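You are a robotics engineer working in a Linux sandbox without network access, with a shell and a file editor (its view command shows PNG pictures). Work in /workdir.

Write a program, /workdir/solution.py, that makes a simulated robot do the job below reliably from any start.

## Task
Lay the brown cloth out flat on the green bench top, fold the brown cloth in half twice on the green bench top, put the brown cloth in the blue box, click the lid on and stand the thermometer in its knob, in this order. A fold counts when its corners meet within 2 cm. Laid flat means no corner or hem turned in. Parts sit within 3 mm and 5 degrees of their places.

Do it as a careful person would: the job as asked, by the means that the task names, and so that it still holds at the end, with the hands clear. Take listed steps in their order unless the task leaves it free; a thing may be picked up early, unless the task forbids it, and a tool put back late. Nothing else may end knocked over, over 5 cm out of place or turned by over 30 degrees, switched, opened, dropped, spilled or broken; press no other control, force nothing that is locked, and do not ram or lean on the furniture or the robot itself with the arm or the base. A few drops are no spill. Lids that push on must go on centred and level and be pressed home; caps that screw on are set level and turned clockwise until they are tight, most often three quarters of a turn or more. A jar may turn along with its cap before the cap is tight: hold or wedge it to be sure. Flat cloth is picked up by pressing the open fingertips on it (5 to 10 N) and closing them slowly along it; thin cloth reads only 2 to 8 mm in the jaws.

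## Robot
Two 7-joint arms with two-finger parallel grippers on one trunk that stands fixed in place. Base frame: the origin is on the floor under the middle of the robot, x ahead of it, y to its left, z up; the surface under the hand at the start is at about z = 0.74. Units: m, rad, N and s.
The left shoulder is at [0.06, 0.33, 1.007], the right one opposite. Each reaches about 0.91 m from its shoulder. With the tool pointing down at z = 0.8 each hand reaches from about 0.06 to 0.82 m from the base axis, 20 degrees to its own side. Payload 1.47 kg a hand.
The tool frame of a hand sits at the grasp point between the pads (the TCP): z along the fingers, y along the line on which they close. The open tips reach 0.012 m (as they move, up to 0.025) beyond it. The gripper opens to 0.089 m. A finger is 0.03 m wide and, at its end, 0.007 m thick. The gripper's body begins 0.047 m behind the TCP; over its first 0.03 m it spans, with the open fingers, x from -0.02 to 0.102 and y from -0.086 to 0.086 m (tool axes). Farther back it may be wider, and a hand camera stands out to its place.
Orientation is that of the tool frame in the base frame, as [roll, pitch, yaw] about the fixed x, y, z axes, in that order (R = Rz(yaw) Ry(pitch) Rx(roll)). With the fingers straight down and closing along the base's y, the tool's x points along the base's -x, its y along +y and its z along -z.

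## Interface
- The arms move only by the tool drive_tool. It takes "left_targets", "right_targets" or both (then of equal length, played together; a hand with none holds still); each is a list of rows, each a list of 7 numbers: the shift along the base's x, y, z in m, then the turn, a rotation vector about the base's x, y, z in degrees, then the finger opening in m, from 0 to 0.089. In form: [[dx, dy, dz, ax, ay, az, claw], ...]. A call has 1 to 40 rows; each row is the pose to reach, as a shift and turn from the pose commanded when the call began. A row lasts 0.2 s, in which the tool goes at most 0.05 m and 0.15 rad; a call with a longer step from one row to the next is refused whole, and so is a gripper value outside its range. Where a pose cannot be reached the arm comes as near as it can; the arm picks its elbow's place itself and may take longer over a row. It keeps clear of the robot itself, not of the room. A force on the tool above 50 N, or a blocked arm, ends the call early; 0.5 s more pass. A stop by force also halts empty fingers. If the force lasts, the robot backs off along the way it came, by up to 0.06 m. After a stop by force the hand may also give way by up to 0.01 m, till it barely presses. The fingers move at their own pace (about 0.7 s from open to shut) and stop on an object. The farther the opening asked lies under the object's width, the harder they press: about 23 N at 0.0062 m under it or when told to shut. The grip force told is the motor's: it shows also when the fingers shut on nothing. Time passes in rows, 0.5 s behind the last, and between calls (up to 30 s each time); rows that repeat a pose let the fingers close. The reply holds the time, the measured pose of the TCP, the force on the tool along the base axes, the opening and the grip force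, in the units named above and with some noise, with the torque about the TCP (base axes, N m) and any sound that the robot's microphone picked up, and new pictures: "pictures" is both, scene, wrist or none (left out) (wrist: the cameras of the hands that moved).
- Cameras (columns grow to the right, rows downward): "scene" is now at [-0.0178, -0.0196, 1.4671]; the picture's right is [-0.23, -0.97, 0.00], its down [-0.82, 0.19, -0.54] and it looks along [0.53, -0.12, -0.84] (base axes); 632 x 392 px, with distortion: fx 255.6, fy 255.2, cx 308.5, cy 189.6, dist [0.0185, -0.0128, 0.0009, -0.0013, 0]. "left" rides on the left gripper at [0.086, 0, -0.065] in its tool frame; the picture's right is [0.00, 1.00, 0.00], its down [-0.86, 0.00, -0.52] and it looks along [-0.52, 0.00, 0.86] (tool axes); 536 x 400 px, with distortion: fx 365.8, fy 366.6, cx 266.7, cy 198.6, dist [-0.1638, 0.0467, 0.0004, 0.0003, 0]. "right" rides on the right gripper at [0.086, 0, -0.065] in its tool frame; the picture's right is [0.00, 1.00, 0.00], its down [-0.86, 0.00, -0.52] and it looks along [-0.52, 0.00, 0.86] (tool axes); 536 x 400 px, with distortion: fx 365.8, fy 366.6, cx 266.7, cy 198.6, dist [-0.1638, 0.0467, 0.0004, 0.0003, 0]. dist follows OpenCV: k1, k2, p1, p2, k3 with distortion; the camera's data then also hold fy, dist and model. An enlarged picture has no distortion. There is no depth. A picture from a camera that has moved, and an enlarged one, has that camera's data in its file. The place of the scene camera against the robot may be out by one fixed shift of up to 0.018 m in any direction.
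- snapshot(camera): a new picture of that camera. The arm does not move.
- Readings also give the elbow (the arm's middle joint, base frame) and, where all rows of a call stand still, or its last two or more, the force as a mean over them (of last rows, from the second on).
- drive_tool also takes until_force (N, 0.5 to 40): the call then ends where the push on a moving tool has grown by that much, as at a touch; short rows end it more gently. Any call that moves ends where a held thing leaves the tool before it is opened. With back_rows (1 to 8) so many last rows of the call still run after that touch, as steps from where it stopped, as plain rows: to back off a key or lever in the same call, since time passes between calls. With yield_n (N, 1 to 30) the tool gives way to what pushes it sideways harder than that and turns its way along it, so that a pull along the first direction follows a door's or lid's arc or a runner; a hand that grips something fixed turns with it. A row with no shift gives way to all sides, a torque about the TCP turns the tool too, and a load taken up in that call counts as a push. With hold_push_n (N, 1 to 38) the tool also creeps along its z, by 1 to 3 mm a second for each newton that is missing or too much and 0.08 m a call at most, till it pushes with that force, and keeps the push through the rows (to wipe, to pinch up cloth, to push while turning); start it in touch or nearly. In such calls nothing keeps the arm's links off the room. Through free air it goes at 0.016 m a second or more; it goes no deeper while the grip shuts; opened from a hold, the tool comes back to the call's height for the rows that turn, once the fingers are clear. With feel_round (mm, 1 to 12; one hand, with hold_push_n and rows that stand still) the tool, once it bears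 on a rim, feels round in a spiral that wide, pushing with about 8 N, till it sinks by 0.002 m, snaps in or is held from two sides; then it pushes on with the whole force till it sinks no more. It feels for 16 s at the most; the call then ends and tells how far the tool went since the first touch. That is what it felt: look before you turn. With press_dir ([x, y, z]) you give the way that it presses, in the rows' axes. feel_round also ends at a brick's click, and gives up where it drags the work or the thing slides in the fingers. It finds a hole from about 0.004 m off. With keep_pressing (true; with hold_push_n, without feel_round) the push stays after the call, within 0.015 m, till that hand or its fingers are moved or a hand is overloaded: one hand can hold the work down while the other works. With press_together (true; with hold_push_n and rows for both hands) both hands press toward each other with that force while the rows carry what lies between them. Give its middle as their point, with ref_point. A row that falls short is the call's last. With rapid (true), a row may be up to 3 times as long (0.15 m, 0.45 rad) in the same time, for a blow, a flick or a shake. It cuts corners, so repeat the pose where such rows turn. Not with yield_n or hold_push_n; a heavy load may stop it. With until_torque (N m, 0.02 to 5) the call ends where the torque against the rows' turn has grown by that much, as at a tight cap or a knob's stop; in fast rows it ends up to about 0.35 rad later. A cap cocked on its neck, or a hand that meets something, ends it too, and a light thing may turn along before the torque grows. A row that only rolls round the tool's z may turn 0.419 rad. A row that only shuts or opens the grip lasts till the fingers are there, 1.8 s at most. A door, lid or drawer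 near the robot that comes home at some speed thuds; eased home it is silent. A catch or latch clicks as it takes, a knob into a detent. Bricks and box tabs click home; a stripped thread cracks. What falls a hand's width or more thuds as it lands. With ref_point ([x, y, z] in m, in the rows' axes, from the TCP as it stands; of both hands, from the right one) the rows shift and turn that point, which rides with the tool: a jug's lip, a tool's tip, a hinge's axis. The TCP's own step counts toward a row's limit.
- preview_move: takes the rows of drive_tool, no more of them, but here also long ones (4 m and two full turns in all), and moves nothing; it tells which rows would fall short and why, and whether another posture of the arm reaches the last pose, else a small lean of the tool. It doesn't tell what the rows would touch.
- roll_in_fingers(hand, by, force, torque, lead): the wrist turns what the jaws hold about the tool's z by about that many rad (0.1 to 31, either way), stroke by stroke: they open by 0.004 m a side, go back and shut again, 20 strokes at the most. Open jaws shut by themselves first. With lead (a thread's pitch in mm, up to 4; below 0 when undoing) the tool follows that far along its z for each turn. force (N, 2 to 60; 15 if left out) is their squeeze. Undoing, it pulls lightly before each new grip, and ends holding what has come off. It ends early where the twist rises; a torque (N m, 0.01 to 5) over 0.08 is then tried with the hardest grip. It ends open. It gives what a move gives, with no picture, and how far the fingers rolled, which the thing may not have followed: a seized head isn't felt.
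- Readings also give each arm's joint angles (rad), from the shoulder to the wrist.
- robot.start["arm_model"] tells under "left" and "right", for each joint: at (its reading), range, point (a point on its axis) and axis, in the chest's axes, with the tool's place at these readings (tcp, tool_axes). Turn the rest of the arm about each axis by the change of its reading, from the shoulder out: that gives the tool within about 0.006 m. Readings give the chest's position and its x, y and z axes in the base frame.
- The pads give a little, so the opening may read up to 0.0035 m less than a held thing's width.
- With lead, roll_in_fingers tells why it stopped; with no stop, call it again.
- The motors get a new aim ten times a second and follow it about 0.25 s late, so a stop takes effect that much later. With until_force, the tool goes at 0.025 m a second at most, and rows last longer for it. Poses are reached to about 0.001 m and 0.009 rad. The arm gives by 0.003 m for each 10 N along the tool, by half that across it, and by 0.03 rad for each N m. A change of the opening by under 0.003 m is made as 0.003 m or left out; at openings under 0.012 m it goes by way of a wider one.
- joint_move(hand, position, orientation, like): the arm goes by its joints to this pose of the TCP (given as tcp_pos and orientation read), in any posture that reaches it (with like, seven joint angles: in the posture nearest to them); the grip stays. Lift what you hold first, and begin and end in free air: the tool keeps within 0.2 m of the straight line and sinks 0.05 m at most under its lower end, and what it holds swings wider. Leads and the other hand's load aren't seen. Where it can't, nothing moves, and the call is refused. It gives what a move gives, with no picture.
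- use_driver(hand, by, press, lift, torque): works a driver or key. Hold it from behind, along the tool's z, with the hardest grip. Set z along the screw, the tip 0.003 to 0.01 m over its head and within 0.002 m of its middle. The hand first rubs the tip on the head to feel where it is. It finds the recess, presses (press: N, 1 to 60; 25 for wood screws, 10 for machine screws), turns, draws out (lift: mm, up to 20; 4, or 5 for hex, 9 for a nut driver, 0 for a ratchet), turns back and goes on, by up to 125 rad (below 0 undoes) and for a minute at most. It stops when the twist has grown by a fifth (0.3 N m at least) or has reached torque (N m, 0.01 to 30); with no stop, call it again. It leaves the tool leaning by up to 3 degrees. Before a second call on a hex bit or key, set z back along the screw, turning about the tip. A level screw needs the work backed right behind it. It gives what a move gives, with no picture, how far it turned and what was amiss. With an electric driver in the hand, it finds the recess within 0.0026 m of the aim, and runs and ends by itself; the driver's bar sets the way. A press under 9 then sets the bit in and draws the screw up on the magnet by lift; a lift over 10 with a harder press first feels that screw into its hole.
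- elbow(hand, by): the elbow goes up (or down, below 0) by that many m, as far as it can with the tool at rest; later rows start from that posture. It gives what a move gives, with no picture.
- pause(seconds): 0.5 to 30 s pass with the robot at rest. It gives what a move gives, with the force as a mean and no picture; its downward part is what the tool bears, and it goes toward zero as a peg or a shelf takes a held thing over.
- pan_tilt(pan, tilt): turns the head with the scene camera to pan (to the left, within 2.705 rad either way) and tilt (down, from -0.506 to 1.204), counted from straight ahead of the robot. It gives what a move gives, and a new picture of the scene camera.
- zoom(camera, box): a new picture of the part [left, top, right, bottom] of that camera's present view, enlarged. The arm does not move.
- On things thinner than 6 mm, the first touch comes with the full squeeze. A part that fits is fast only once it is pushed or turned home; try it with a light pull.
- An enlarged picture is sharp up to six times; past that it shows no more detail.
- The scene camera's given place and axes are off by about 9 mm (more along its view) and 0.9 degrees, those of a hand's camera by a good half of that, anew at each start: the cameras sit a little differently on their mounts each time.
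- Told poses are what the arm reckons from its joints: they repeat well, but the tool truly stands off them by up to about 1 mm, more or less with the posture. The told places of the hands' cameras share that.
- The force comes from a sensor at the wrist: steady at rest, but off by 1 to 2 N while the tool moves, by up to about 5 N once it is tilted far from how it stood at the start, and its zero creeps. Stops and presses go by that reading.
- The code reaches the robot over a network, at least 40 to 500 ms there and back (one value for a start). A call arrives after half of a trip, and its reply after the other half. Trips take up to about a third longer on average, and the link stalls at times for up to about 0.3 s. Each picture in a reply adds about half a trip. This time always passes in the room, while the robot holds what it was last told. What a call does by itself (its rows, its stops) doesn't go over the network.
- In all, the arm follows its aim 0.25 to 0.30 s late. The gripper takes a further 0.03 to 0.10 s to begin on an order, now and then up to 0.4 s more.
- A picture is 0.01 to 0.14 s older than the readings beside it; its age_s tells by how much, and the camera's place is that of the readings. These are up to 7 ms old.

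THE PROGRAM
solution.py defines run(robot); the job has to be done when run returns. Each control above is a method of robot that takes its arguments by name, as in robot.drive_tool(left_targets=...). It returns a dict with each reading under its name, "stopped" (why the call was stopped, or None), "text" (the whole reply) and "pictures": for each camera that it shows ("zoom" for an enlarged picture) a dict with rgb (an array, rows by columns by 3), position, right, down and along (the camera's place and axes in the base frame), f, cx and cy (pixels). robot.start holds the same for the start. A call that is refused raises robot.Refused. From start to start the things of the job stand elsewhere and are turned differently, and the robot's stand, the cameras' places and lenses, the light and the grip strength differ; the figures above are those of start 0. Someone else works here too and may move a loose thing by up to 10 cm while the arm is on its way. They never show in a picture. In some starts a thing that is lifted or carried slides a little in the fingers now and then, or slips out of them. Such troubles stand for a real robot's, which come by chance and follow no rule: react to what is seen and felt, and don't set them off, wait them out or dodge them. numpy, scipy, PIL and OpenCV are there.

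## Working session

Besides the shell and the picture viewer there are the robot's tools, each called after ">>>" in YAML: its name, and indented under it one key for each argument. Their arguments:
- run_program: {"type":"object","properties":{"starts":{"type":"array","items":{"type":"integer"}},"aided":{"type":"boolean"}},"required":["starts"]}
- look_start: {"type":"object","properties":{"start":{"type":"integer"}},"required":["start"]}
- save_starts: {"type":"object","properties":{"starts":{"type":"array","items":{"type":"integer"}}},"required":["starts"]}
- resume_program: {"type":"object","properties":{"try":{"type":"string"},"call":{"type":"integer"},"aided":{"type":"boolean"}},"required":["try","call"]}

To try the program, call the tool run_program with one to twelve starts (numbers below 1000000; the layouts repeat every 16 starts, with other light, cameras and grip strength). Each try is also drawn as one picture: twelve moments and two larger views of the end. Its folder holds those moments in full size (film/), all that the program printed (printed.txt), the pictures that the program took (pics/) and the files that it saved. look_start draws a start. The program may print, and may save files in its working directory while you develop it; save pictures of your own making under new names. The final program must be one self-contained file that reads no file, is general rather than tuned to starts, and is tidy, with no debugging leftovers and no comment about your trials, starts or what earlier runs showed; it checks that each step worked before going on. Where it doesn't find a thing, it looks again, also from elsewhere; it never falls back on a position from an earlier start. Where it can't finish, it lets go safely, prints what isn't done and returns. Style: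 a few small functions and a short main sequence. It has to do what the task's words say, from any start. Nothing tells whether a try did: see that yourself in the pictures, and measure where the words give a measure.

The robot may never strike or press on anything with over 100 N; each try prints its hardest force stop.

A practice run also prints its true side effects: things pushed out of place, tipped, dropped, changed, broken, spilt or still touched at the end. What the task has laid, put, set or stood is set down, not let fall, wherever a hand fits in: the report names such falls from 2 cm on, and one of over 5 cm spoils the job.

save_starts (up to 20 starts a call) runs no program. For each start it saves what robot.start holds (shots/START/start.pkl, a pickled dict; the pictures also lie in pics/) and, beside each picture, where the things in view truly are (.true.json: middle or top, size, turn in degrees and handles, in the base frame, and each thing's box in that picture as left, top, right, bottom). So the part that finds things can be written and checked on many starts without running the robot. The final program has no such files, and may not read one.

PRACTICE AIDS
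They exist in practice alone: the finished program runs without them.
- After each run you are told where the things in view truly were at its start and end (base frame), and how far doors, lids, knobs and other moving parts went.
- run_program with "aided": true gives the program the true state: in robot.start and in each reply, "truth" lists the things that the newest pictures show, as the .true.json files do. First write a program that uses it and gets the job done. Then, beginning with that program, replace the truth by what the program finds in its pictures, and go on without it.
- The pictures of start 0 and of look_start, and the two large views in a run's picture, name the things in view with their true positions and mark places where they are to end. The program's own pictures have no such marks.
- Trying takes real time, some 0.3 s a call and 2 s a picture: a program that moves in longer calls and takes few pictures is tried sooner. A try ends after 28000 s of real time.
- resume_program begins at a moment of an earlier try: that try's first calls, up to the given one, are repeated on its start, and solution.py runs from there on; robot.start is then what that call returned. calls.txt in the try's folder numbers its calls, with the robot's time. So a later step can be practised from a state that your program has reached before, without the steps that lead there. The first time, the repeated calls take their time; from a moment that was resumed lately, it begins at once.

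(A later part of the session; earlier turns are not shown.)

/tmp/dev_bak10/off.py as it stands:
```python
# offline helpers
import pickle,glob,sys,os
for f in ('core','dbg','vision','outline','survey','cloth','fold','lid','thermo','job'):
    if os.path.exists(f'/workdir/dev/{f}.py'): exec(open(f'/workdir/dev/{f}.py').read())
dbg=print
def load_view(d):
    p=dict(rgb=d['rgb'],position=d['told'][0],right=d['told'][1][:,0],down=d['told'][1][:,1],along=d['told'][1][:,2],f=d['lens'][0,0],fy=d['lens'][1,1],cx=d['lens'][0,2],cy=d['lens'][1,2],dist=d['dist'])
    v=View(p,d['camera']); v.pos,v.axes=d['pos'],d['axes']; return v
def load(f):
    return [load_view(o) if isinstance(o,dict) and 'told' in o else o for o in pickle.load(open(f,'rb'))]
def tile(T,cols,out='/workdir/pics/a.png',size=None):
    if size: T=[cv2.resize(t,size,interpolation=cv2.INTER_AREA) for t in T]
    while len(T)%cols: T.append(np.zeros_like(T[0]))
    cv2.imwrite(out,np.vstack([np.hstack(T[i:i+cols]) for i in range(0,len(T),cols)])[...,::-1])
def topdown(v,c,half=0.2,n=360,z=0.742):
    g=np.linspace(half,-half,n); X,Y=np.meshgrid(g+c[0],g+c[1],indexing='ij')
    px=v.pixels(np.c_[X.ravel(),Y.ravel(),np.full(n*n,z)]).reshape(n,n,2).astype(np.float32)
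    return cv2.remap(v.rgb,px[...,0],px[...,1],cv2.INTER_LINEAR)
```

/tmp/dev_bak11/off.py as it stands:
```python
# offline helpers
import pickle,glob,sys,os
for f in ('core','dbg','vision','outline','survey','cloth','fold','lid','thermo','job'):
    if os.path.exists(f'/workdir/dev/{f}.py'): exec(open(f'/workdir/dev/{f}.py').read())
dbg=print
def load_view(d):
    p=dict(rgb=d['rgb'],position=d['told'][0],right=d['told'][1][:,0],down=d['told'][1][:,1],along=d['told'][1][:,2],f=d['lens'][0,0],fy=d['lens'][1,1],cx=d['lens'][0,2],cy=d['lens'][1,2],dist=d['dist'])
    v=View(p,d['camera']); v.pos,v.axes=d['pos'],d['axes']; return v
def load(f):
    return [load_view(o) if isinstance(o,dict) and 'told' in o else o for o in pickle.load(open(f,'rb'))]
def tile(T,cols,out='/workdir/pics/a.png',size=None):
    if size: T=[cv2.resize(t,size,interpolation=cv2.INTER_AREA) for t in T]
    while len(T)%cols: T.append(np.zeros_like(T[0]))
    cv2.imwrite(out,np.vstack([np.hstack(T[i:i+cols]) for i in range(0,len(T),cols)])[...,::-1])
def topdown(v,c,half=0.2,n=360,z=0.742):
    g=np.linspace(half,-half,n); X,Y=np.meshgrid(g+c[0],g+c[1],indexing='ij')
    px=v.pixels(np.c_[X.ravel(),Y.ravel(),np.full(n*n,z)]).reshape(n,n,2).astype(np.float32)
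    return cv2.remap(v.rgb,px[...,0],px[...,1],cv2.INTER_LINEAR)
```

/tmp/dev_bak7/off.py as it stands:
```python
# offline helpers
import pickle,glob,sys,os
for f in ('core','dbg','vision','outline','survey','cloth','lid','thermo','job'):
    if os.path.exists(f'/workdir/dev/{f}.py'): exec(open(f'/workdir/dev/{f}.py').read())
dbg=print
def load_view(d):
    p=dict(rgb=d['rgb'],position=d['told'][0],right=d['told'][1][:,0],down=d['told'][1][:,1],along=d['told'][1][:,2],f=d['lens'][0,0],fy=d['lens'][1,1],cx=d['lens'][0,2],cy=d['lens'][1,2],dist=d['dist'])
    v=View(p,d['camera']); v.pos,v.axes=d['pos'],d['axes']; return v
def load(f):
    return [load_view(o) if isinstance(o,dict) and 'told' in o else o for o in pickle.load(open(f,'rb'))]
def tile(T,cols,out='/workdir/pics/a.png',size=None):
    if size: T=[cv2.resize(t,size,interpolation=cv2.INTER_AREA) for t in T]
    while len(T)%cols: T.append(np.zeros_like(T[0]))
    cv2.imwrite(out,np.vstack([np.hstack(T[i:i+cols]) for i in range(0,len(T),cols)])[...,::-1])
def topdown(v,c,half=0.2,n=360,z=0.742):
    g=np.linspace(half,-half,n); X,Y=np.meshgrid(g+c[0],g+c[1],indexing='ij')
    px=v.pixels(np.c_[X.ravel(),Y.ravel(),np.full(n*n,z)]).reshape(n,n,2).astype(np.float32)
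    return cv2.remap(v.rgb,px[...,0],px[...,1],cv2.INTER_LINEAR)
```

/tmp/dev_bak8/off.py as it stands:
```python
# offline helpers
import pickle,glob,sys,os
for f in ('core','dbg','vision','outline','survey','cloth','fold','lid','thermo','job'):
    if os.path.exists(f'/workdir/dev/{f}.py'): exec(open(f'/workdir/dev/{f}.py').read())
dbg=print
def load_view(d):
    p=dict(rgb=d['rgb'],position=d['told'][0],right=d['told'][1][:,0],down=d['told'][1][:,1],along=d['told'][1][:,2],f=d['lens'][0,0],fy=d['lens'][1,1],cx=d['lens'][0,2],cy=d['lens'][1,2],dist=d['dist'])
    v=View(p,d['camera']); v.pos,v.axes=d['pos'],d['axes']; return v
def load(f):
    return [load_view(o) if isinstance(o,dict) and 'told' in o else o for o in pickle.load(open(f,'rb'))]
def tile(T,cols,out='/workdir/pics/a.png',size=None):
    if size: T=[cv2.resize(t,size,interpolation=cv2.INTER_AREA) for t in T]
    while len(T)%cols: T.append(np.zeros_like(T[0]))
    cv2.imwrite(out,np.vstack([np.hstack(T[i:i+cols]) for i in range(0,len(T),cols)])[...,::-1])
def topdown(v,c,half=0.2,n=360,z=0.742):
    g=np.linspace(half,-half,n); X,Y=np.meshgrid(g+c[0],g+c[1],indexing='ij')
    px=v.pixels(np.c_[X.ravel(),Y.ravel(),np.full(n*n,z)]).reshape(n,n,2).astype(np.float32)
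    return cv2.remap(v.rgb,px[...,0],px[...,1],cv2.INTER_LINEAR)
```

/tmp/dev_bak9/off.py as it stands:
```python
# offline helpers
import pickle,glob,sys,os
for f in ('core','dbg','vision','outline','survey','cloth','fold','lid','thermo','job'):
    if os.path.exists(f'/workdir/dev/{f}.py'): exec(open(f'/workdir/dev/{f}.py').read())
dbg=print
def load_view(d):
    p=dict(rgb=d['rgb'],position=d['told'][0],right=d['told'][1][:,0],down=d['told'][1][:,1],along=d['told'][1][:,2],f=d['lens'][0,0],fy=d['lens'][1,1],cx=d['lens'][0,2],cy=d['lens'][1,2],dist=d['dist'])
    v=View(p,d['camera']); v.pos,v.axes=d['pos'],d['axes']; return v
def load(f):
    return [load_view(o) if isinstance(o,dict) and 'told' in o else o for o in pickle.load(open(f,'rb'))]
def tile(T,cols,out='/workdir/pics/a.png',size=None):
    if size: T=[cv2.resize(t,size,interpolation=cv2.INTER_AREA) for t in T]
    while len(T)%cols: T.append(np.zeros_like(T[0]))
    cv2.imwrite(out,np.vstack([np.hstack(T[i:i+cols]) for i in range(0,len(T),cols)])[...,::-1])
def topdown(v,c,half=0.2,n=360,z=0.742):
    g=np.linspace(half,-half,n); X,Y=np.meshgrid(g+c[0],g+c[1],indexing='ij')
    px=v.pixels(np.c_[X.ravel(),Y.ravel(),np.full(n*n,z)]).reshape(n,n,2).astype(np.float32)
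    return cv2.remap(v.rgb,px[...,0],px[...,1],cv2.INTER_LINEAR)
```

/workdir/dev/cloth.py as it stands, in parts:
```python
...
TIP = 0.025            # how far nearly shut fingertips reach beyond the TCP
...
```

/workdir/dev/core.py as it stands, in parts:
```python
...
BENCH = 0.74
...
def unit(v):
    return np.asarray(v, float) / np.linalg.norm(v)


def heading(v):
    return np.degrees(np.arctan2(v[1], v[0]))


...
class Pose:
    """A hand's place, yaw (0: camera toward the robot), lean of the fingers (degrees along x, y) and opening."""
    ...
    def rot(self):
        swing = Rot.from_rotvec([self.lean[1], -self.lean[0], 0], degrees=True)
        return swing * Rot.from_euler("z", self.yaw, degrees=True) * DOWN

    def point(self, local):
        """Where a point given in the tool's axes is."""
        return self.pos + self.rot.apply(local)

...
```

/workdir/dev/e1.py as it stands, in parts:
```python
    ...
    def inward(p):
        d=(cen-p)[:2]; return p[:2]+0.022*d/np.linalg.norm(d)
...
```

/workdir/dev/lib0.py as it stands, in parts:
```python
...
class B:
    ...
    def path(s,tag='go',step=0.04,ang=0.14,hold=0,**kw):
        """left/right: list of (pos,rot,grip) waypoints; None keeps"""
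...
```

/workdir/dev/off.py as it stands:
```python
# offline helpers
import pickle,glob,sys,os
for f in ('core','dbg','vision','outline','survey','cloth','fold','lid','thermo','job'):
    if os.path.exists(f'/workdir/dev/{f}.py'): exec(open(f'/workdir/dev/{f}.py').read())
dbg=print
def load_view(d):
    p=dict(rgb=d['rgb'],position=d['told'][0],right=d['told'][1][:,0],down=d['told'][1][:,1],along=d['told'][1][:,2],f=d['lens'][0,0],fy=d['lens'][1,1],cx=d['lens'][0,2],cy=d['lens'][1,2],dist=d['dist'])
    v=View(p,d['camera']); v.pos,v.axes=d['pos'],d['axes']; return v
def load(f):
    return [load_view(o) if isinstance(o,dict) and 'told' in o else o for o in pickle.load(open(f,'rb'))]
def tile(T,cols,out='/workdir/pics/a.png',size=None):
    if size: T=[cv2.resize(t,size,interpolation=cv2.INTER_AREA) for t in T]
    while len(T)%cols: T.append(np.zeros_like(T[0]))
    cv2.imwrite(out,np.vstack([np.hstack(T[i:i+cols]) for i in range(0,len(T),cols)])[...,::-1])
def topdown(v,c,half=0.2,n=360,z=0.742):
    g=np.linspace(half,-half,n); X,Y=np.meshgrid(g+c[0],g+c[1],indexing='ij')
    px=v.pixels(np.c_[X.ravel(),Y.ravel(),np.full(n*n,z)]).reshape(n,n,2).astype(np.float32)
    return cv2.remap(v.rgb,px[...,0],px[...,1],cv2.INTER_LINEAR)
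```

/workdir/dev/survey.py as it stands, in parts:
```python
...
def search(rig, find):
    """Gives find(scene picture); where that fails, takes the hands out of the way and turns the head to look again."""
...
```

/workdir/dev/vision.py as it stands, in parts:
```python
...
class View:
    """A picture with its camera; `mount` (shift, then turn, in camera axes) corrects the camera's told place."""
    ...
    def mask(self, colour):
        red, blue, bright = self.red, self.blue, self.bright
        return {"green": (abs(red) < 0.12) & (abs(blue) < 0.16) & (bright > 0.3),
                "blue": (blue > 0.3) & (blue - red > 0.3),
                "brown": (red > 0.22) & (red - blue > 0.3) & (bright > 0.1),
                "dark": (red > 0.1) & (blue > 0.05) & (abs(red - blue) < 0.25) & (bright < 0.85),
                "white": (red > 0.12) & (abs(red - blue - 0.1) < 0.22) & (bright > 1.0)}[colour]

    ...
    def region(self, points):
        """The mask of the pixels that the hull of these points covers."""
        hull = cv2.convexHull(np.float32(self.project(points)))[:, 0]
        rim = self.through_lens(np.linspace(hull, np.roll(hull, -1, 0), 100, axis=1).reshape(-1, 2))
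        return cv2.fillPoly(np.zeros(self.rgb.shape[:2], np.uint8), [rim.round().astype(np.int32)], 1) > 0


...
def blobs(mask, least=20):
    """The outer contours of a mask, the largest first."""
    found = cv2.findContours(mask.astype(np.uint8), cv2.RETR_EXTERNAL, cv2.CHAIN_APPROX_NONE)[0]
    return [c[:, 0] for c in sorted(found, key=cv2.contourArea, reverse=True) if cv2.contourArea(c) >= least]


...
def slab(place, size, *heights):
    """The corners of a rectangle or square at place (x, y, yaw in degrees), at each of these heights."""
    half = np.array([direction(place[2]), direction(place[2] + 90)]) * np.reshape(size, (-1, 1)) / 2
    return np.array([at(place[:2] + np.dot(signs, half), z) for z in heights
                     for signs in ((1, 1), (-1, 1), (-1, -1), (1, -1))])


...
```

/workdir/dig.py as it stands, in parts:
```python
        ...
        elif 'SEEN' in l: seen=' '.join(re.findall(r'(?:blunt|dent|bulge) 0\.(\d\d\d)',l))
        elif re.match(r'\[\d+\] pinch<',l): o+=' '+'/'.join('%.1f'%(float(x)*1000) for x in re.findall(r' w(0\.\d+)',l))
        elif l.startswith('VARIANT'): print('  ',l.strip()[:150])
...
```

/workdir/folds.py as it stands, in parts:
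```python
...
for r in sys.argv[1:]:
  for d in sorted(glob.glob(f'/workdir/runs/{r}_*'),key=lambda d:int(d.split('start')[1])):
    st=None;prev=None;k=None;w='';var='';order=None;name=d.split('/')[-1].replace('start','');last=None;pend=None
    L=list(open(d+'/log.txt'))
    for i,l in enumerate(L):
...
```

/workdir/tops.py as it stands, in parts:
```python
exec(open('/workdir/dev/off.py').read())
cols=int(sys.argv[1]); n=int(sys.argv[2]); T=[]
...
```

```bash
cd /workdir && cat > /tmp/ply.py <<'E'
exec(open('/workdir/dev/off.py').read())
import json,ast
from PIL import Image
T=[]
for r in sys.argv[1:]:
  for d in sorted(glob.glob(f'/workdir/runs/{r}_*'),key=lambda d:int(d.split('start')[1])):
    L=list(open(d+'/log.txt'))
    pics=[(f,json.load(open(f))) for f in sorted(glob.glob(d+'/pics/*_right.json')+glob.glob(d+'/pics/*_left.json'))]
    for i,l in enumerate(L):
        if l.startswith('STATE'): S=eval(l[6:]); 
        if l.startswith('STAGE'): st=int(l.split()[1])
        if 'TRUE cloth held' in l:
            prev=L[i-1]; dd=ast.literal_eval(l.split(' d ')[1]); n=int(re.match(r'\[(\d+)',prev)[1])
            pv=[x for x in L[i-4:i-1] if '] pinch<' in x][-1]
            for m in re.finditer(r'([lr]) (\[[-\d., ]+\]) y(\S+) l(\[.*?\])',prev):
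                h={'l':'left','r':'right'}[m[1]]
                pose=Pose(ast.literal_eval(m[2]),float(m[3]),ast.literal_eval(m[4]))
                p0=np.array(ast.literal_eval(re.search(m[1]+r' (\[[-\d., ]+\]) y',pv)[1])); inward=unit((pose.pos-p0)[:2])
                cam=pose.point([0.086,0,-0.065])
                f,j=min([(f,j) for f,j in pics if f.endswith(h+'.json') and 0<=int(os.path.basename(f)[:3])-n<25],key=lambda x:np.linalg.norm(np.array(x[1]['position'])-cam)+1e-4*abs(int(os.path.basename(x[0])[:3])-n))
                j['rgb']=np.array(Image.open(f[:-4]+'png').convert('RGB')); v=View(j,h,np.array(S['mounts'][h]))
                tip=pose.point([0,0,TIP])[:2]; br=v.mask('brown')
                prof=[br[v.region(slab(np.r_[tip-b*inward,heading(inward)],(0.008,0.03),BENCH))].mean() for b in np.arange(0.002,0.05,0.008)]
                reg=v.region(slab(np.r_[tip-0.026*inward,heading(inward)],(0.024,0.03),BENCH))
                old=[x.split()[2] for x in L[i+1:i+3] if 'LEFT '+h in x]
                print(d[-11:].replace('start',''),os.path.basename(f),'st',st,'old',old,'new %.2f'%br[reg].mean(),np.round(prof,1),'true',sorted(dd)[:6] if st==2 else sorted(dd)[:2])
                if h=='right':
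                    im=v.rgb.copy(); cv2.drawContours(im,[b[:,None] for b in blobs(reg)],-1,(255,0,0),1); im=im[110:400,120:410].copy()
                    cv2.putText(im,d[-11:].replace('start','')+' '+os.path.basename(f)[:3]+' %.2f'%br[reg].mean(),(3,14),0,0.5,(255,255,0),1); T.append(im)
tile(T[-48:],8,size=(200,200))
E
python3 /tmp/ply.py 052 053
```

```text
/052_4 132_left.json st 1 old ['0.00'] new 0.00 [0. 0. 0. 0. 0. 0.] true [5, 7]
/052_4 132_right.json st 1 old ['0.00'] new 0.00 [0. 0. 0. 0. 0. 0.] true [5, 7]
/052_4 155_right.json st 2 old ['0.41'] new 0.78 [0.9 1.  1.  1.  0.4 0. ] true [7, 15, 21, 44, 58, 64]
/052_5 198_left.json st 1 old ['0.00'] new 0.03 [0.9 0.3 0.1 0.  0.  0. ] true [6, 8]
/052_5 198_right.json st 1 old ['0.00'] new 0.10 [0.9 0.4 0.3 0.  0.  0. ] true [6, 8]
/052_5 219_right.json st 2 old ['0.75'] new 0.34 [1.  0.5 0.8 0.3 0.  0. ] true [4, 9, 13, 55, 57, 66]
/052_5 221_right.json st 2 old ['0.00'] new 1.00 [1.  1.  1.  1.  1.  0.8] true [5, 5, 6, 37, 39, 42]
/052_7 186_left.json st 1 old ['0.00'] new 0.00 [0.1 0.  0.  0.  0.  0. ] true [6, 24]
/052_7 186_right.json st 1 old ['0.00'] new 0.00 [0.6 0.3 0.  0.  0.  0. ] true [6, 24]
/052_7 208_right.json st 2 old ['0.88'] new 0.87 [1.  0.8 0.9 0.7 1.  0.3] true [6, 24, 265, 265, 272, 273]
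/052_7 209_right.json st 2 old ['1.00'] new 1.00 [1.  0.9 1.  1.  1.  0.7] true [6, 24, 265, 265, 272, 273]
/052_7 226_right.json st 2 old ['0.43'] new 0.97 [1.  1.  1.  1.  0.9 0. ] true [6, 24, 265, 265, 272, 273]
/052_9 157_left.json st 1 old ['0.00'] new 0.00 [0.5 0.2 0.  0.  0.  0. ] true [10, 15]
/052_9 157_right.json st 1 old ['0.00'] new 0.00 [0.5 0.3 0.  0.  0.  0. ] true [10, 15]
/052_9 180_right.json st 2 old ['0.76'] new 0.98 [1.  1.  1.  1.  0.9 0. ] true [5, 9, 10, 36, 45, 46]
/052_9 198_right.json st 2 old ['0.93'] new 1.00 [1.  1.  1.  1.  1.  0.4] true [4, 7, 11, 51, 53, 59]
/052_9 198_right.json st 2 old ['0.98'] new 1.00 [1.  1.  1.  1.  1.  0.8] true [11, 16, 22, 62, 63, 74]
/052_9 216_right.json st 2 old ['0.91'] new 0.95 [1.  1.  1.  1.  0.8 0. ] true [14, 17, 23, 58, 61, 69]
052_11 221_left.json st 1 old ['0.00'] new 0.34 [0.1 0.1 0.2 0.3 0.5 0.5] true [6, 17]
052_11 218_right.json st 1 old ['0.00'] new nan [nan nan nan nan nan nan] true [6, 17]
/053_0 227_left.json st 1 old ['0.00'] new 0.80 [0.9 0.6 0.4 1.  1.  0.9] true [11, 60]
/053_0 227_right.json st 1 old ['0.25'] new 0.64 [0.8 0.4 0.2 0.9 0.8 0.6] true [11, 60]
/053_3 206_left.json st 1 old ['0.00'] new 0.24 [1.  0.6 0.7 0.  0.  0. ] true [8, 13]
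/053_3 206_right.json st 1 old ['0.00'] new 0.11 [0.8 0.2 0.3 0.  0.  0. ] true [8, 13]
/053_3 225_right.json st 2 old ['0.87'] new 0.34 [0.7 0.1 0.9 0.2 0.  0. ] true [4, 4, 7, 39, 42, 44]
/053_3 242_right.json st 2 old ['0.93'] new 0.89 [0.7 0.4 0.7 1.  1.  1. ] true [15, 23, 38, 41, 55, 76]
/053_3 236_right.json st 2 old ['0.00'] new 1.00 [1. 1. 1. 1. 1. 1.] true [12, 16, 27, 28, 40, 52]
/053_3 254_right.json st 2 old ['0.90'] new 1.00 [1. 1. 1. 1. 1. 1.] true [8, 12, 18, 25, 29, 36]
/053_3 272_right.json st 2 old ['1.00'] new 1.00 [1. 1. 1. 1. 1. 1.] true [5, 12, 17, 30, 40, 44]
/053_3 291_right.json st 2 old ['0.00'] new 1.00 [1. 1. 1. 1. 1. 1.] true [2, 12, 12, 14, 14, 26]
/053_3 308_right.json st 2 old ['0.00'] new 1.00 [1. 1. 1. 1. 1. 1.] true [2, 4, 6, 22, 22, 24]
/053_4 144_left.json st 1 old ['0.00'] new 0.00 [0.4 0.  0.  0.  0.  0. ] true [9, 13]
/053_4 144_right.json st 1 old ['0.00'] new 0.00 [0.2 0.  0.  0.  0.  0. ] true [9, 13]
/053_4 164_right.json st 2 old ['0.45'] new 0.83 [1.  0.9 1.  1.  0.5 0. ] true [10, 12, 20, 46, 51, 61]
/053_4 183_right.json st 2 old ['1.00'] new 1.00 [1.  1.  1.  1.  1.  0.9] true [11, 12, 14, 44, 54, 54]
/053_4 201_right.json st 2 old ['1.00'] new 1.00 [0.9 1.  1.  1.  1.  0.6] true [13, 16, 27, 70, 78, 90]
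/053_4 218_right.json st 2 old ['0.06'] new 0.47 [1.  0.7 0.7 0.4 0.3 0. ] true [9, 33, 36, 40, 45, 73]
/053_4 235_right.json st 2 old ['0.00'] new 0.34 [0.7 0.4 0.9 0.1 0.  0. ] true [3, 9, 9, 29, 31, 32]
/053_4 253_right.json st 2 old ['1.00'] new 0.84 [0.9 0.3 0.5 1.  1.  0.2] true [2, 5, 5, 51, 53, 55]
/053_4 256_right.json st 2 old ['0.00'] new nan [ 1. nan nan nan nan nan] true [5, 5, 7, 8, 12, 12]
/053_6 147_left.json st 1 old ['0.00'] new 0.00 [0.5 0.  0.  0.  0.  0. ] true [8, 33]
/053_6 147_right.json st 1 old ['0.00'] new 0.00 [0.3 0.  0.  0.  0.  0. ] true [8, 33]
/053_6 167_right.json st 2 old ['0.98'] new 1.00 [0.9 0.8 1.  1.  1.  0.6] true [7, 7, 14, 60, 65, 68]
/053_6 186_right.json st 2 old ['0.16'] new 0.55 [1.  1.  1.  0.6 0.1 0. ] true [10, 29, 32, 34, 50, 52]
/053_6 204_right.json st 2 old ['0.00'] new 0.56 [1.  1.  0.9 0.6 0.2 0. ] true [7, 14, 20, 21, 22, 31]
/053_6 223_right.json st 2 old ['0.97'] new 0.73 [0.8 1.  1.  1.  0.2 0. ] true [13, 21, 25, 33, 36, 51]
/053_6 241_right.json st 2 old ['1.00'] new 1.00 [0.9 1.  1.  1.  1.  0.8] true [6, 26, 31, 31, 36, 53]
/053_6 259_right.json st 2 old ['0.00'] new 0.17 [1.  0.9 0.4 0.1 0.  0. ] true [7, 8, 18, 21, 23, 23]
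/053_6 279_right.json st 2 old ['0.00'] new 0.19 [1.  0.6 0.6 0.  0.  0. ] true [6, 7, 8, 18, 22, 24]
053_14 185_left.json st 1 old ['0.00'] new 0.00 [0. 0. 0. 0. 0. 0.] true [11, 59]
053_14 185_right.json st 1 old ['0.65'] new 0.60 [0.6 0.6 0.6 0.6 0.5 0.2] true [11, 59]
053_14 199_left.json st 1 old ['0.00'] new 0.00 [0. 0. 0. 0. 0. 0.] true [11, 17]
053_14 199_right.json st 1 old ['0.00'] new 0.00 [0.3 0.  0.  0.  0.  0. ] true [11, 17]
053_15 213_left.json st 1 old ['0.00'] new 0.75 [0.9 0.5 0.3 1.  1.  0.9] true [8, 51]
053_15 213_right.json st 1 old ['0.04'] new 0.75 [0.7 0.3 0.4 1.  0.9 0.7] true [8, 51]/tmp/ply.py:23: RuntimeWarning: Mean of empty slice.
  prof=[br[v.region(slab(np.r_[tip-b*inward,heading(inward)],(0.008,0.03),BENCH))].mean() for b in np.arange(0.002,0.05,0.008)]
numpy/_core/_methods.py:144: RuntimeWarning: invalid value encountered in scalar divide
  ret = ret.dtype.type(ret / rcount)
/tmp/ply.py:26: RuntimeWarning: Mean of empty slice.
  print(d[-11:].replace('start',''),os.path.basename(f),'st',st,'old',old,'new %.2f'%br[reg].mean(),np.round(prof,1),'true',sorted(dd)[:6] if st==2 else sorted(dd)[:2])
/tmp/ply.py:29: RuntimeWarning: Mean of empty slice.
  cv2.putText(im,d[-11:].replace('start','')+' '+os.path.basename(f)[:3]+' %.2f'%br[reg].mean(),(3,14),0,0.5,(255,255,0),1); T.append(im)
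```

View /workdir/pics/a.png

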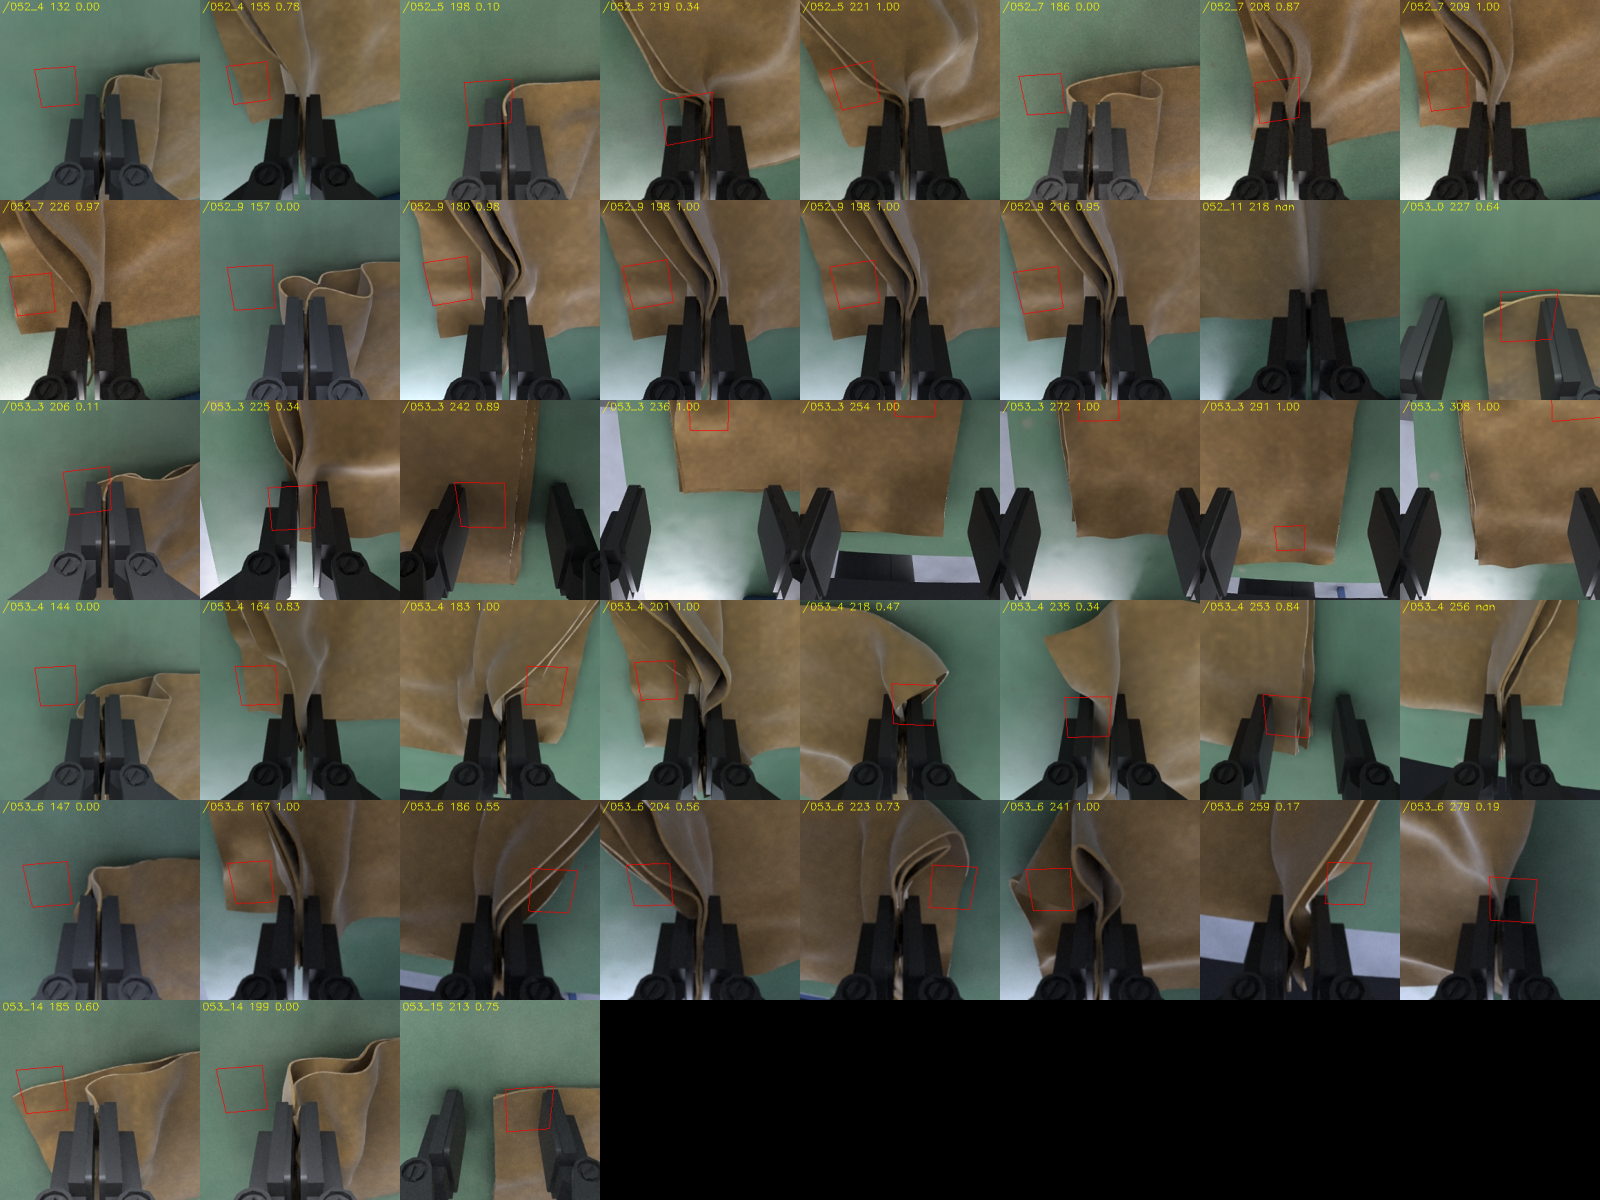

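```bash
cd /workdir && cat runs/053_start15/pics/216_right.json | head -c 900; echo; grep -n -B1 "TRUE cloth held" runs/053_start15/log.txt | cut -c1-300; sed -n 205,218p runs/053_start15/calls.txt | cut -c1-150
```

```text
{"position": [0.623, -0.1628, 0.8569], "right": [-0.9914, -0.0289, 0.1277], "down": [0.0411, 0.8574, 0.513], "along": [-0.1243, 0.5139, -0.8488], "f": 365.8, "cx": 266.7, "cy": 198.6, "fy": 366.6, "dist": [-0.1638, 0.0467, 0.0004, 0.0003, 0], "model": "radial", "age_s": 0.043}
282-[189] go<scoop_up<second_fold  t=463.7 | l [0.6102, 0.0535, 0.7951] y272 l[-7, 0] F[0.2, -1.2, 0.8] w0.0064 | r [0.6133, -0.0769, 0.7935] y-268 l[-7, 0] F[-0.1, 0.6, -0.1] w0.002
283:   TRUE cloth held  0.46 0.783 d [320, 51, 278, 8, 281, 318]
```

```bash
cd /workdir && python3 - <<'E'
s=open('/tmp/ply.py').read()
s=s.replace("if f.endswith(h+'.json') and 0<=int(os.path.basename(f)[:3])-n<25]","if f.endswith(h+'.json') and int(os.path.basename(f)[:3])>n and f not in used]").replace("+1e-4*abs(int(os.path.basename(x[0])[:3])-n))","+2e-5*abs(int(os.path.basename(x[0])[:3])-n)+0.1*np.linalg.norm(np.array(x[1]['along'])-pose.rot.apply([-0.52,0,0.86]))); used.add(f)").replace("T=[]","T=[];used=set()")
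s=s.replace("if h=='right':","if h=='right' and (st==1 or abs(inward[0])>0.7):")
open('/tmp/ply.py','w').write(s)
E
python3 /tmp/ply.py 051 052 053 2>&1 | cut -c1-130
```

```text
Traceback (most recent call last):
  File "/tmp/ply.py", line 14, in <module>
    pv=[x for x in L[i-4:i-1] if '] pinch<' in x][-1]
       ~~~~~~~~~~~~~~~~~~~~~~~~~~~~~~~~~~~~~~~~~~^^^^
IndexError: list index out of range
```

View /workdir/pics/a.png

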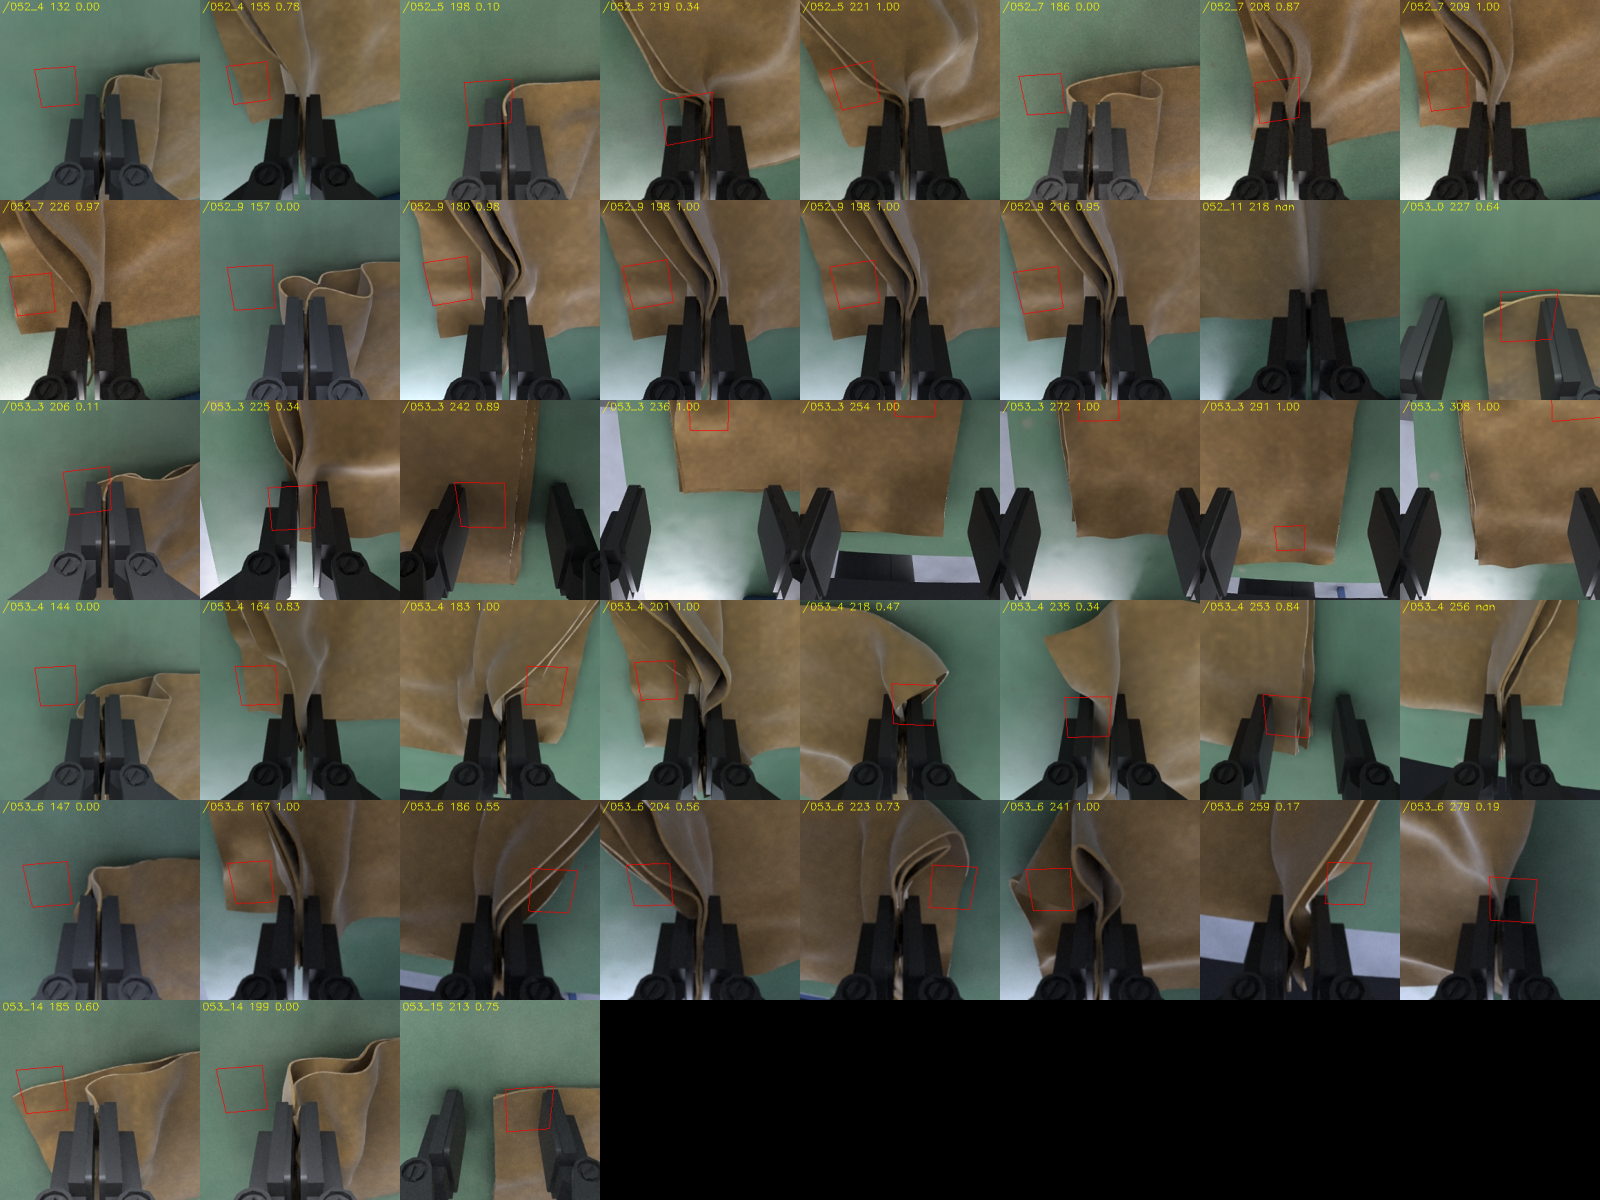

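```bash
cd /workdir && python3 /tmp/ply.py 052 053 2>&1 | cut -c1-130
```

```text
/052_4 132_left.json st 1 old ['0.00'] new 0.00 [0. 0. 0. 0. 0. 0.] true [5, 7]
/052_4 132_right.json st 1 old ['0.00'] new 0.00 [0. 0. 0. 0. 0. 0.] true [5, 7]
/052_4 155_right.json st 2 old ['0.41'] new 0.78 [0.9 1.  1.  1.  0.4 0. ] true [7, 15, 21, 44, 58, 64]
/052_5 199_left.json st 1 old ['0.00'] new 0.00 [0. 0. 0. 0. 0. 0.] true [6, 8]
/052_5 199_right.json st 1 old ['0.00'] new 0.00 [0.2 0.  0.  0.  0.  0. ] true [6, 8]
/052_5 221_right.json st 2 old ['0.75'] new 0.98 [1.  1.  1.  1.  0.9 0.1] true [4, 9, 13, 55, 57, 66]
/052_5 239_right.json st 2 old ['0.00'] new 0.06 [0.7 0.4 0.2 0.  0.  0. ] true [5, 5, 6, 37, 39, 42]
/052_7 186_left.json st 1 old ['0.00'] new 0.00 [0.1 0.  0.  0.  0.  0. ] true [6, 24]
/052_7 186_right.json st 1 old ['0.00'] new 0.00 [0.6 0.3 0.  0.  0.  0. ] true [6, 24]
/052_7 209_right.json st 2 old ['0.88'] new 1.00 [0.9 1.  1.  1.  1.  0.3] true [6, 24, 265, 265, 272, 273]
/052_7 226_right.json st 2 old ['1.00'] new 1.00 [1.  1.  1.  1.  1.  0.6] true [6, 24, 265, 265, 272, 273]
/052_7 243_right.json st 2 old ['0.43'] new 0.77 [1.  1.  1.  1.  0.4 0. ] true [6, 24, 265, 265, 272, 273]
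/052_9 157_left.json st 1 old ['0.00'] new 0.00 [0.5 0.2 0.  0.  0.  0. ] true [10, 15]
/052_9 157_right.json st 1 old ['0.00'] new 0.00 [0.5 0.3 0.  0.  0.  0. ] true [10, 15]
/052_9 180_right.json st 2 old ['0.76'] new 0.98 [1.  1.  1.  1.  0.9 0. ] true [5, 9, 10, 36, 45, 46]
/052_9 198_right.json st 2 old ['0.93'] new 1.00 [1.  1.  1.  1.  1.  0.4] true [4, 7, 11, 51, 53, 59]
/052_9 216_right.json st 2 old ['0.98'] new 1.00 [1.  1.  1.  1.  1.  0.6] true [11, 16, 22, 62, 63, 74]
/052_9 233_right.json st 2 old ['0.91'] new 1.00 [1.  1.  1.  1.  1.  0.4] true [14, 17, 23, 58, 61, 69]
052_11 234_left.json st 1 old ['0.00'] new 0.00 [0. 0. 0. 0. 0. 0.] true [6, 17]
052_11 234_right.json st 1 old ['0.00'] new 0.02 [0.3 0.4 0.1 0.  0.  0. ] true [6, 17]
/053_0 230_left.json st 1 old ['0.00'] new 0.00 [0. 0. 0. 0. 0. 0.] true [11, 60]
/053_0 230_right.json st 1 old ['0.25'] new 0.37 [0.4 0.4 0.4 0.4 0.3 0.1] true [11, 60]
/053_3 207_left.json st 1 old ['0.00'] new 0.00 [0.6 0.3 0.  0.  0.  0. ] true [8, 13]
/053_3 207_right.json st 1 old ['0.00'] new 0.06 [0.4 0.6 0.2 0.  0.  0. ] true [8, 13]
/053_3 227_right.json st 2 old ['0.87'] new 0.65 [0.9 0.9 1.  0.9 0.  0. ] true [4, 4, 7, 39, 42, 44]
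/053_3 245_right.json st 2 old ['0.93'] new 1.00 [1.  1.  1.  1.  1.  0.4] true [15, 23, 38, 41, 55, 76]
/053_3 263_right.json st 2 old ['0.00'] new 0.27 [0.9 0.8 0.6 0.2 0.  0. ] true [12, 16, 27, 28, 40, 52]
/053_3 282_right.json st 2 old ['0.90'] new 1.00 [1.  1.  1.  1.  1.  0.3] true [8, 12, 18, 25, 29, 36]
/053_3 300_right.json st 2 old ['1.00'] new 1.00 [1.  1.  1.  1.  1.  0.7] true [5, 12, 17, 30, 40, 44]
/053_3 318_right.json st 2 old ['0.00'] new 0.16 [1.  0.8 0.4 0.1 0.  0. ] true [2, 12, 12, 14, 14, 26]
/053_3 339_right.json st 2 old ['0.00'] new 0.02 [0.7 0.5 0.  0.  0.  0. ] true [2, 4, 6, 22, 22, 24]
/053_4 144_left.json st 1 old ['0.00'] new 0.00 [0.4 0.  0.  0.  0.  0. ] true [9, 13]
/053_4 144_right.json st 1 old ['0.00'] new 0.00 [0.2 0.  0.  0.  0.  0. ] true [9, 13]
/053_4 164_right.json st 2 old ['0.45'] new 0.83 [1.  0.9 1.  1.  0.5 0. ] true [10, 12, 20, 46, 51, 61]
/053_4 183_right.json st 2 old ['1.00'] new 1.00 [1.  1.  1.  1.  1.  0.9] true [11, 12, 14, 44, 54, 54]
/053_4 201_right.json st 2 old ['1.00'] new 1.00 [0.9 1.  1.  1.  1.  0.6] true [13, 16, 27, 70, 78, 90]
/053_4 219_right.json st 2 old ['0.06'] new 0.38 [0.9 0.8 0.8 0.3 0.  0. ] true [9, 33, 36, 40, 45, 73]
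/053_4 237_right.json st 2 old ['0.00'] new 0.04 [0.9 0.6 0.1 0.  0.  0. ] true [3, 9, 9, 29, 31, 32]
/053_4 256_right.json st 2 old ['1.00'] new 0.96 [0.9 1.  1.  1.  0.9 0. ] true [2, 5, 5, 51, 53, 55]
/053_4 277_right.json st 2 old ['0.00'] new 0.00 [0.7 0.  0.  0.  0.  0. ] true [5, 5, 7, 8, 12, 12]
/053_6 147_left.json st 1 old ['0.00'] new 0.00 [0.5 0.  0.  0.  0.  0. ] true [8, 33]
/053_6 147_right.json st 1 old ['0.00'] new 0.00 [0.3 0.  0.  0.  0.  0. ] true [8, 33]
/053_6 167_right.json st 2 old ['0.98'] new 1.00 [0.9 0.8 1.  1.  1.  0.6] true [7, 7, 14, 60, 65, 68]
/053_6 186_right.json st 2 old ['0.16'] new 0.55 [1.  1.  1.  0.6 0.1 0. ] true [10, 29, 32, 34, 50, 52]
/053_6 204_right.json st 2 old ['0.00'] new 0.56 [1.  1.  0.9 0.6 0.2 0. ] true [7, 14, 20, 21, 22, 31]
/053_6 223_right.json st 2 old ['0.97'] new 0.73 [0.8 1.  1.  1.  0.2 0. ] true [13, 21, 25, 33, 36, 51]
/053_6 241_right.json st 2 old ['1.00'] new 1.00 [0.9 1.  1.  1.  1.  0.8] true [6, 26, 31, 31, 36, 53]
/053_6 259_right.json st 2 old ['0.00'] new 0.17 [1.  0.9 0.4 0.1 0.  0. ] true [7, 8, 18, 21, 23, 23]
/053_6 280_right.json st 2 old ['0.00'] new 0.00 [0.6 0.  0.  0.  0.  0. ] true [6, 7, 8, 18, 22, 24]
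053_14 185_left.json st 1 old ['0.00'] new 0.00 [0. 0. 0. 0. 0. 0.] true [11, 59]
053_14 185_right.json st 1 old ['0.65'] new 0.60 [0.6 0.6 0.6 0.6 0.5 0.2] true [11, 59]
053_14 199_left.json st 1 old ['0.00'] new 0.00 [0. 0. 0. 0. 0. 0.] true [11, 17]
053_14 199_right.json st 1 old ['0.00'] new 0.00 [0.3 0.  0.  0.  0.  0. ] true [11, 17]
053_15 216_left.json st 1 old ['0.00'] new 0.00 [0. 0. 0. 0. 0. 0.] true [8, 51]
053_15 216_right.json st 1 old ['0.04'] new 0.32 [0.4 0.5 0.4 0.3 0.2 0.1] true [8, 51]
```

View /workdir/pics/a.png

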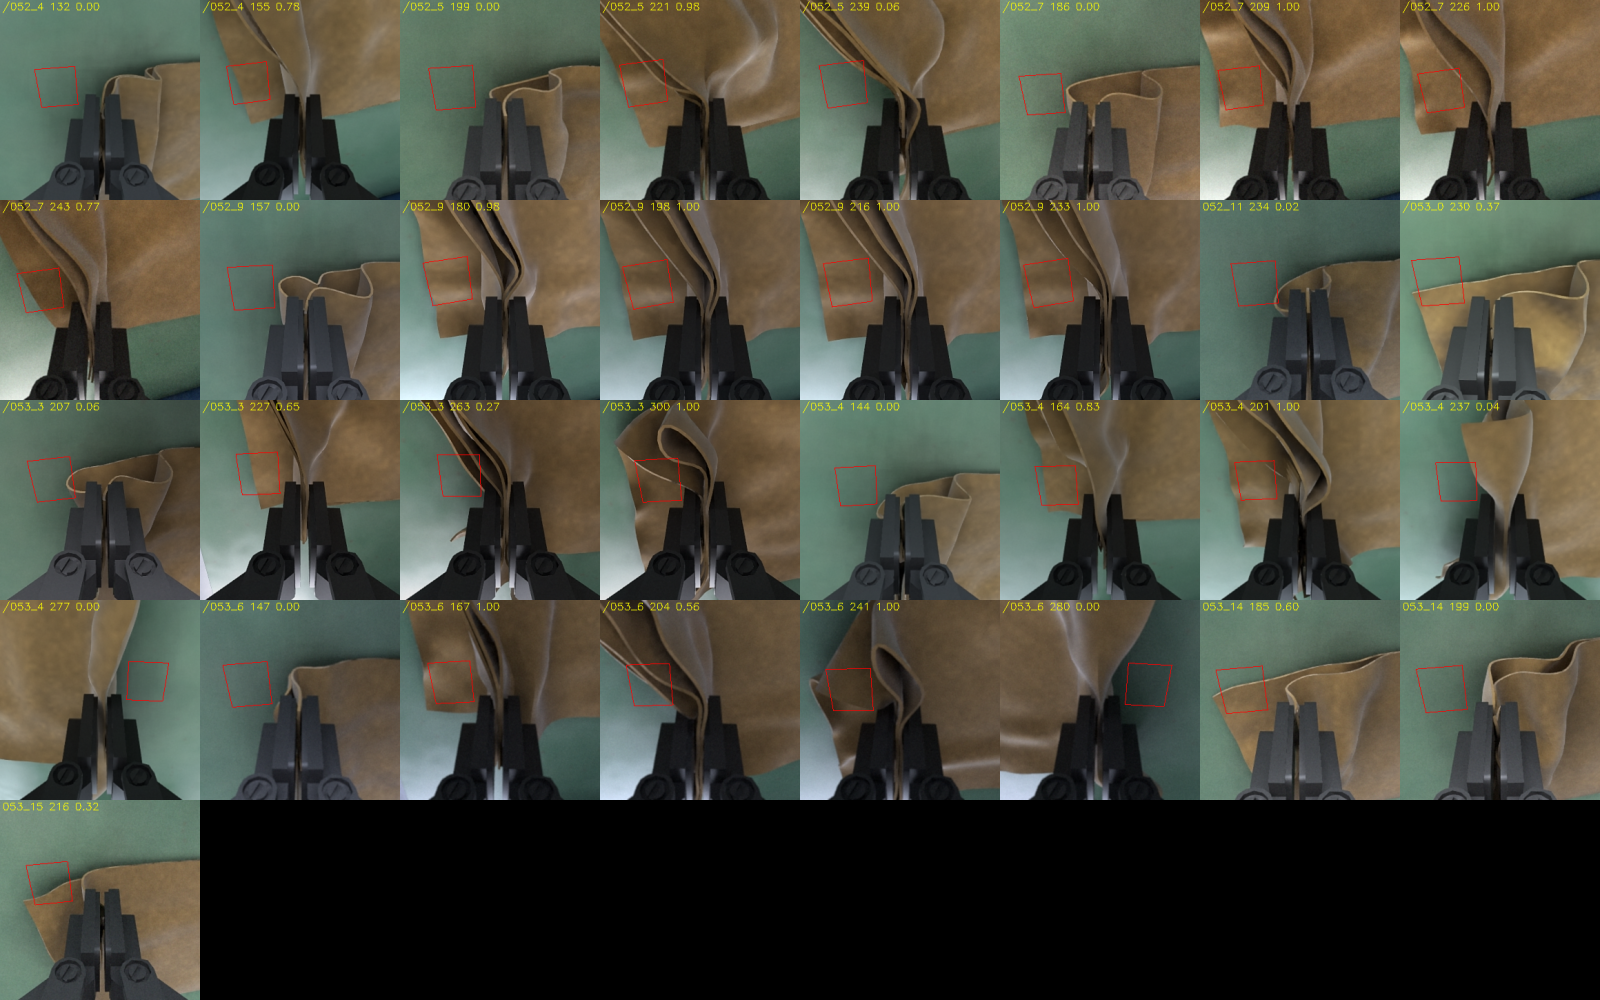

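```bash
cd /workdir && sed -i 's/reg=v.region(slab(np.r_\[tip-0.026\*inward,heading(inward)\],(0.024,0.03),BENCH))/reg=v.region(slab(np.r_[tip-0.028*inward+0.016*direction(pose.yaw+180),heading(inward)],(0.02,0.024),BENCH))/' /tmp/ply.py && python3 /tmp/ply.py 052 053 2>&1 | awk '{print $1,$2,$4,$6,$8}' | column -c 200
```

```text
bash: column: command not found
```

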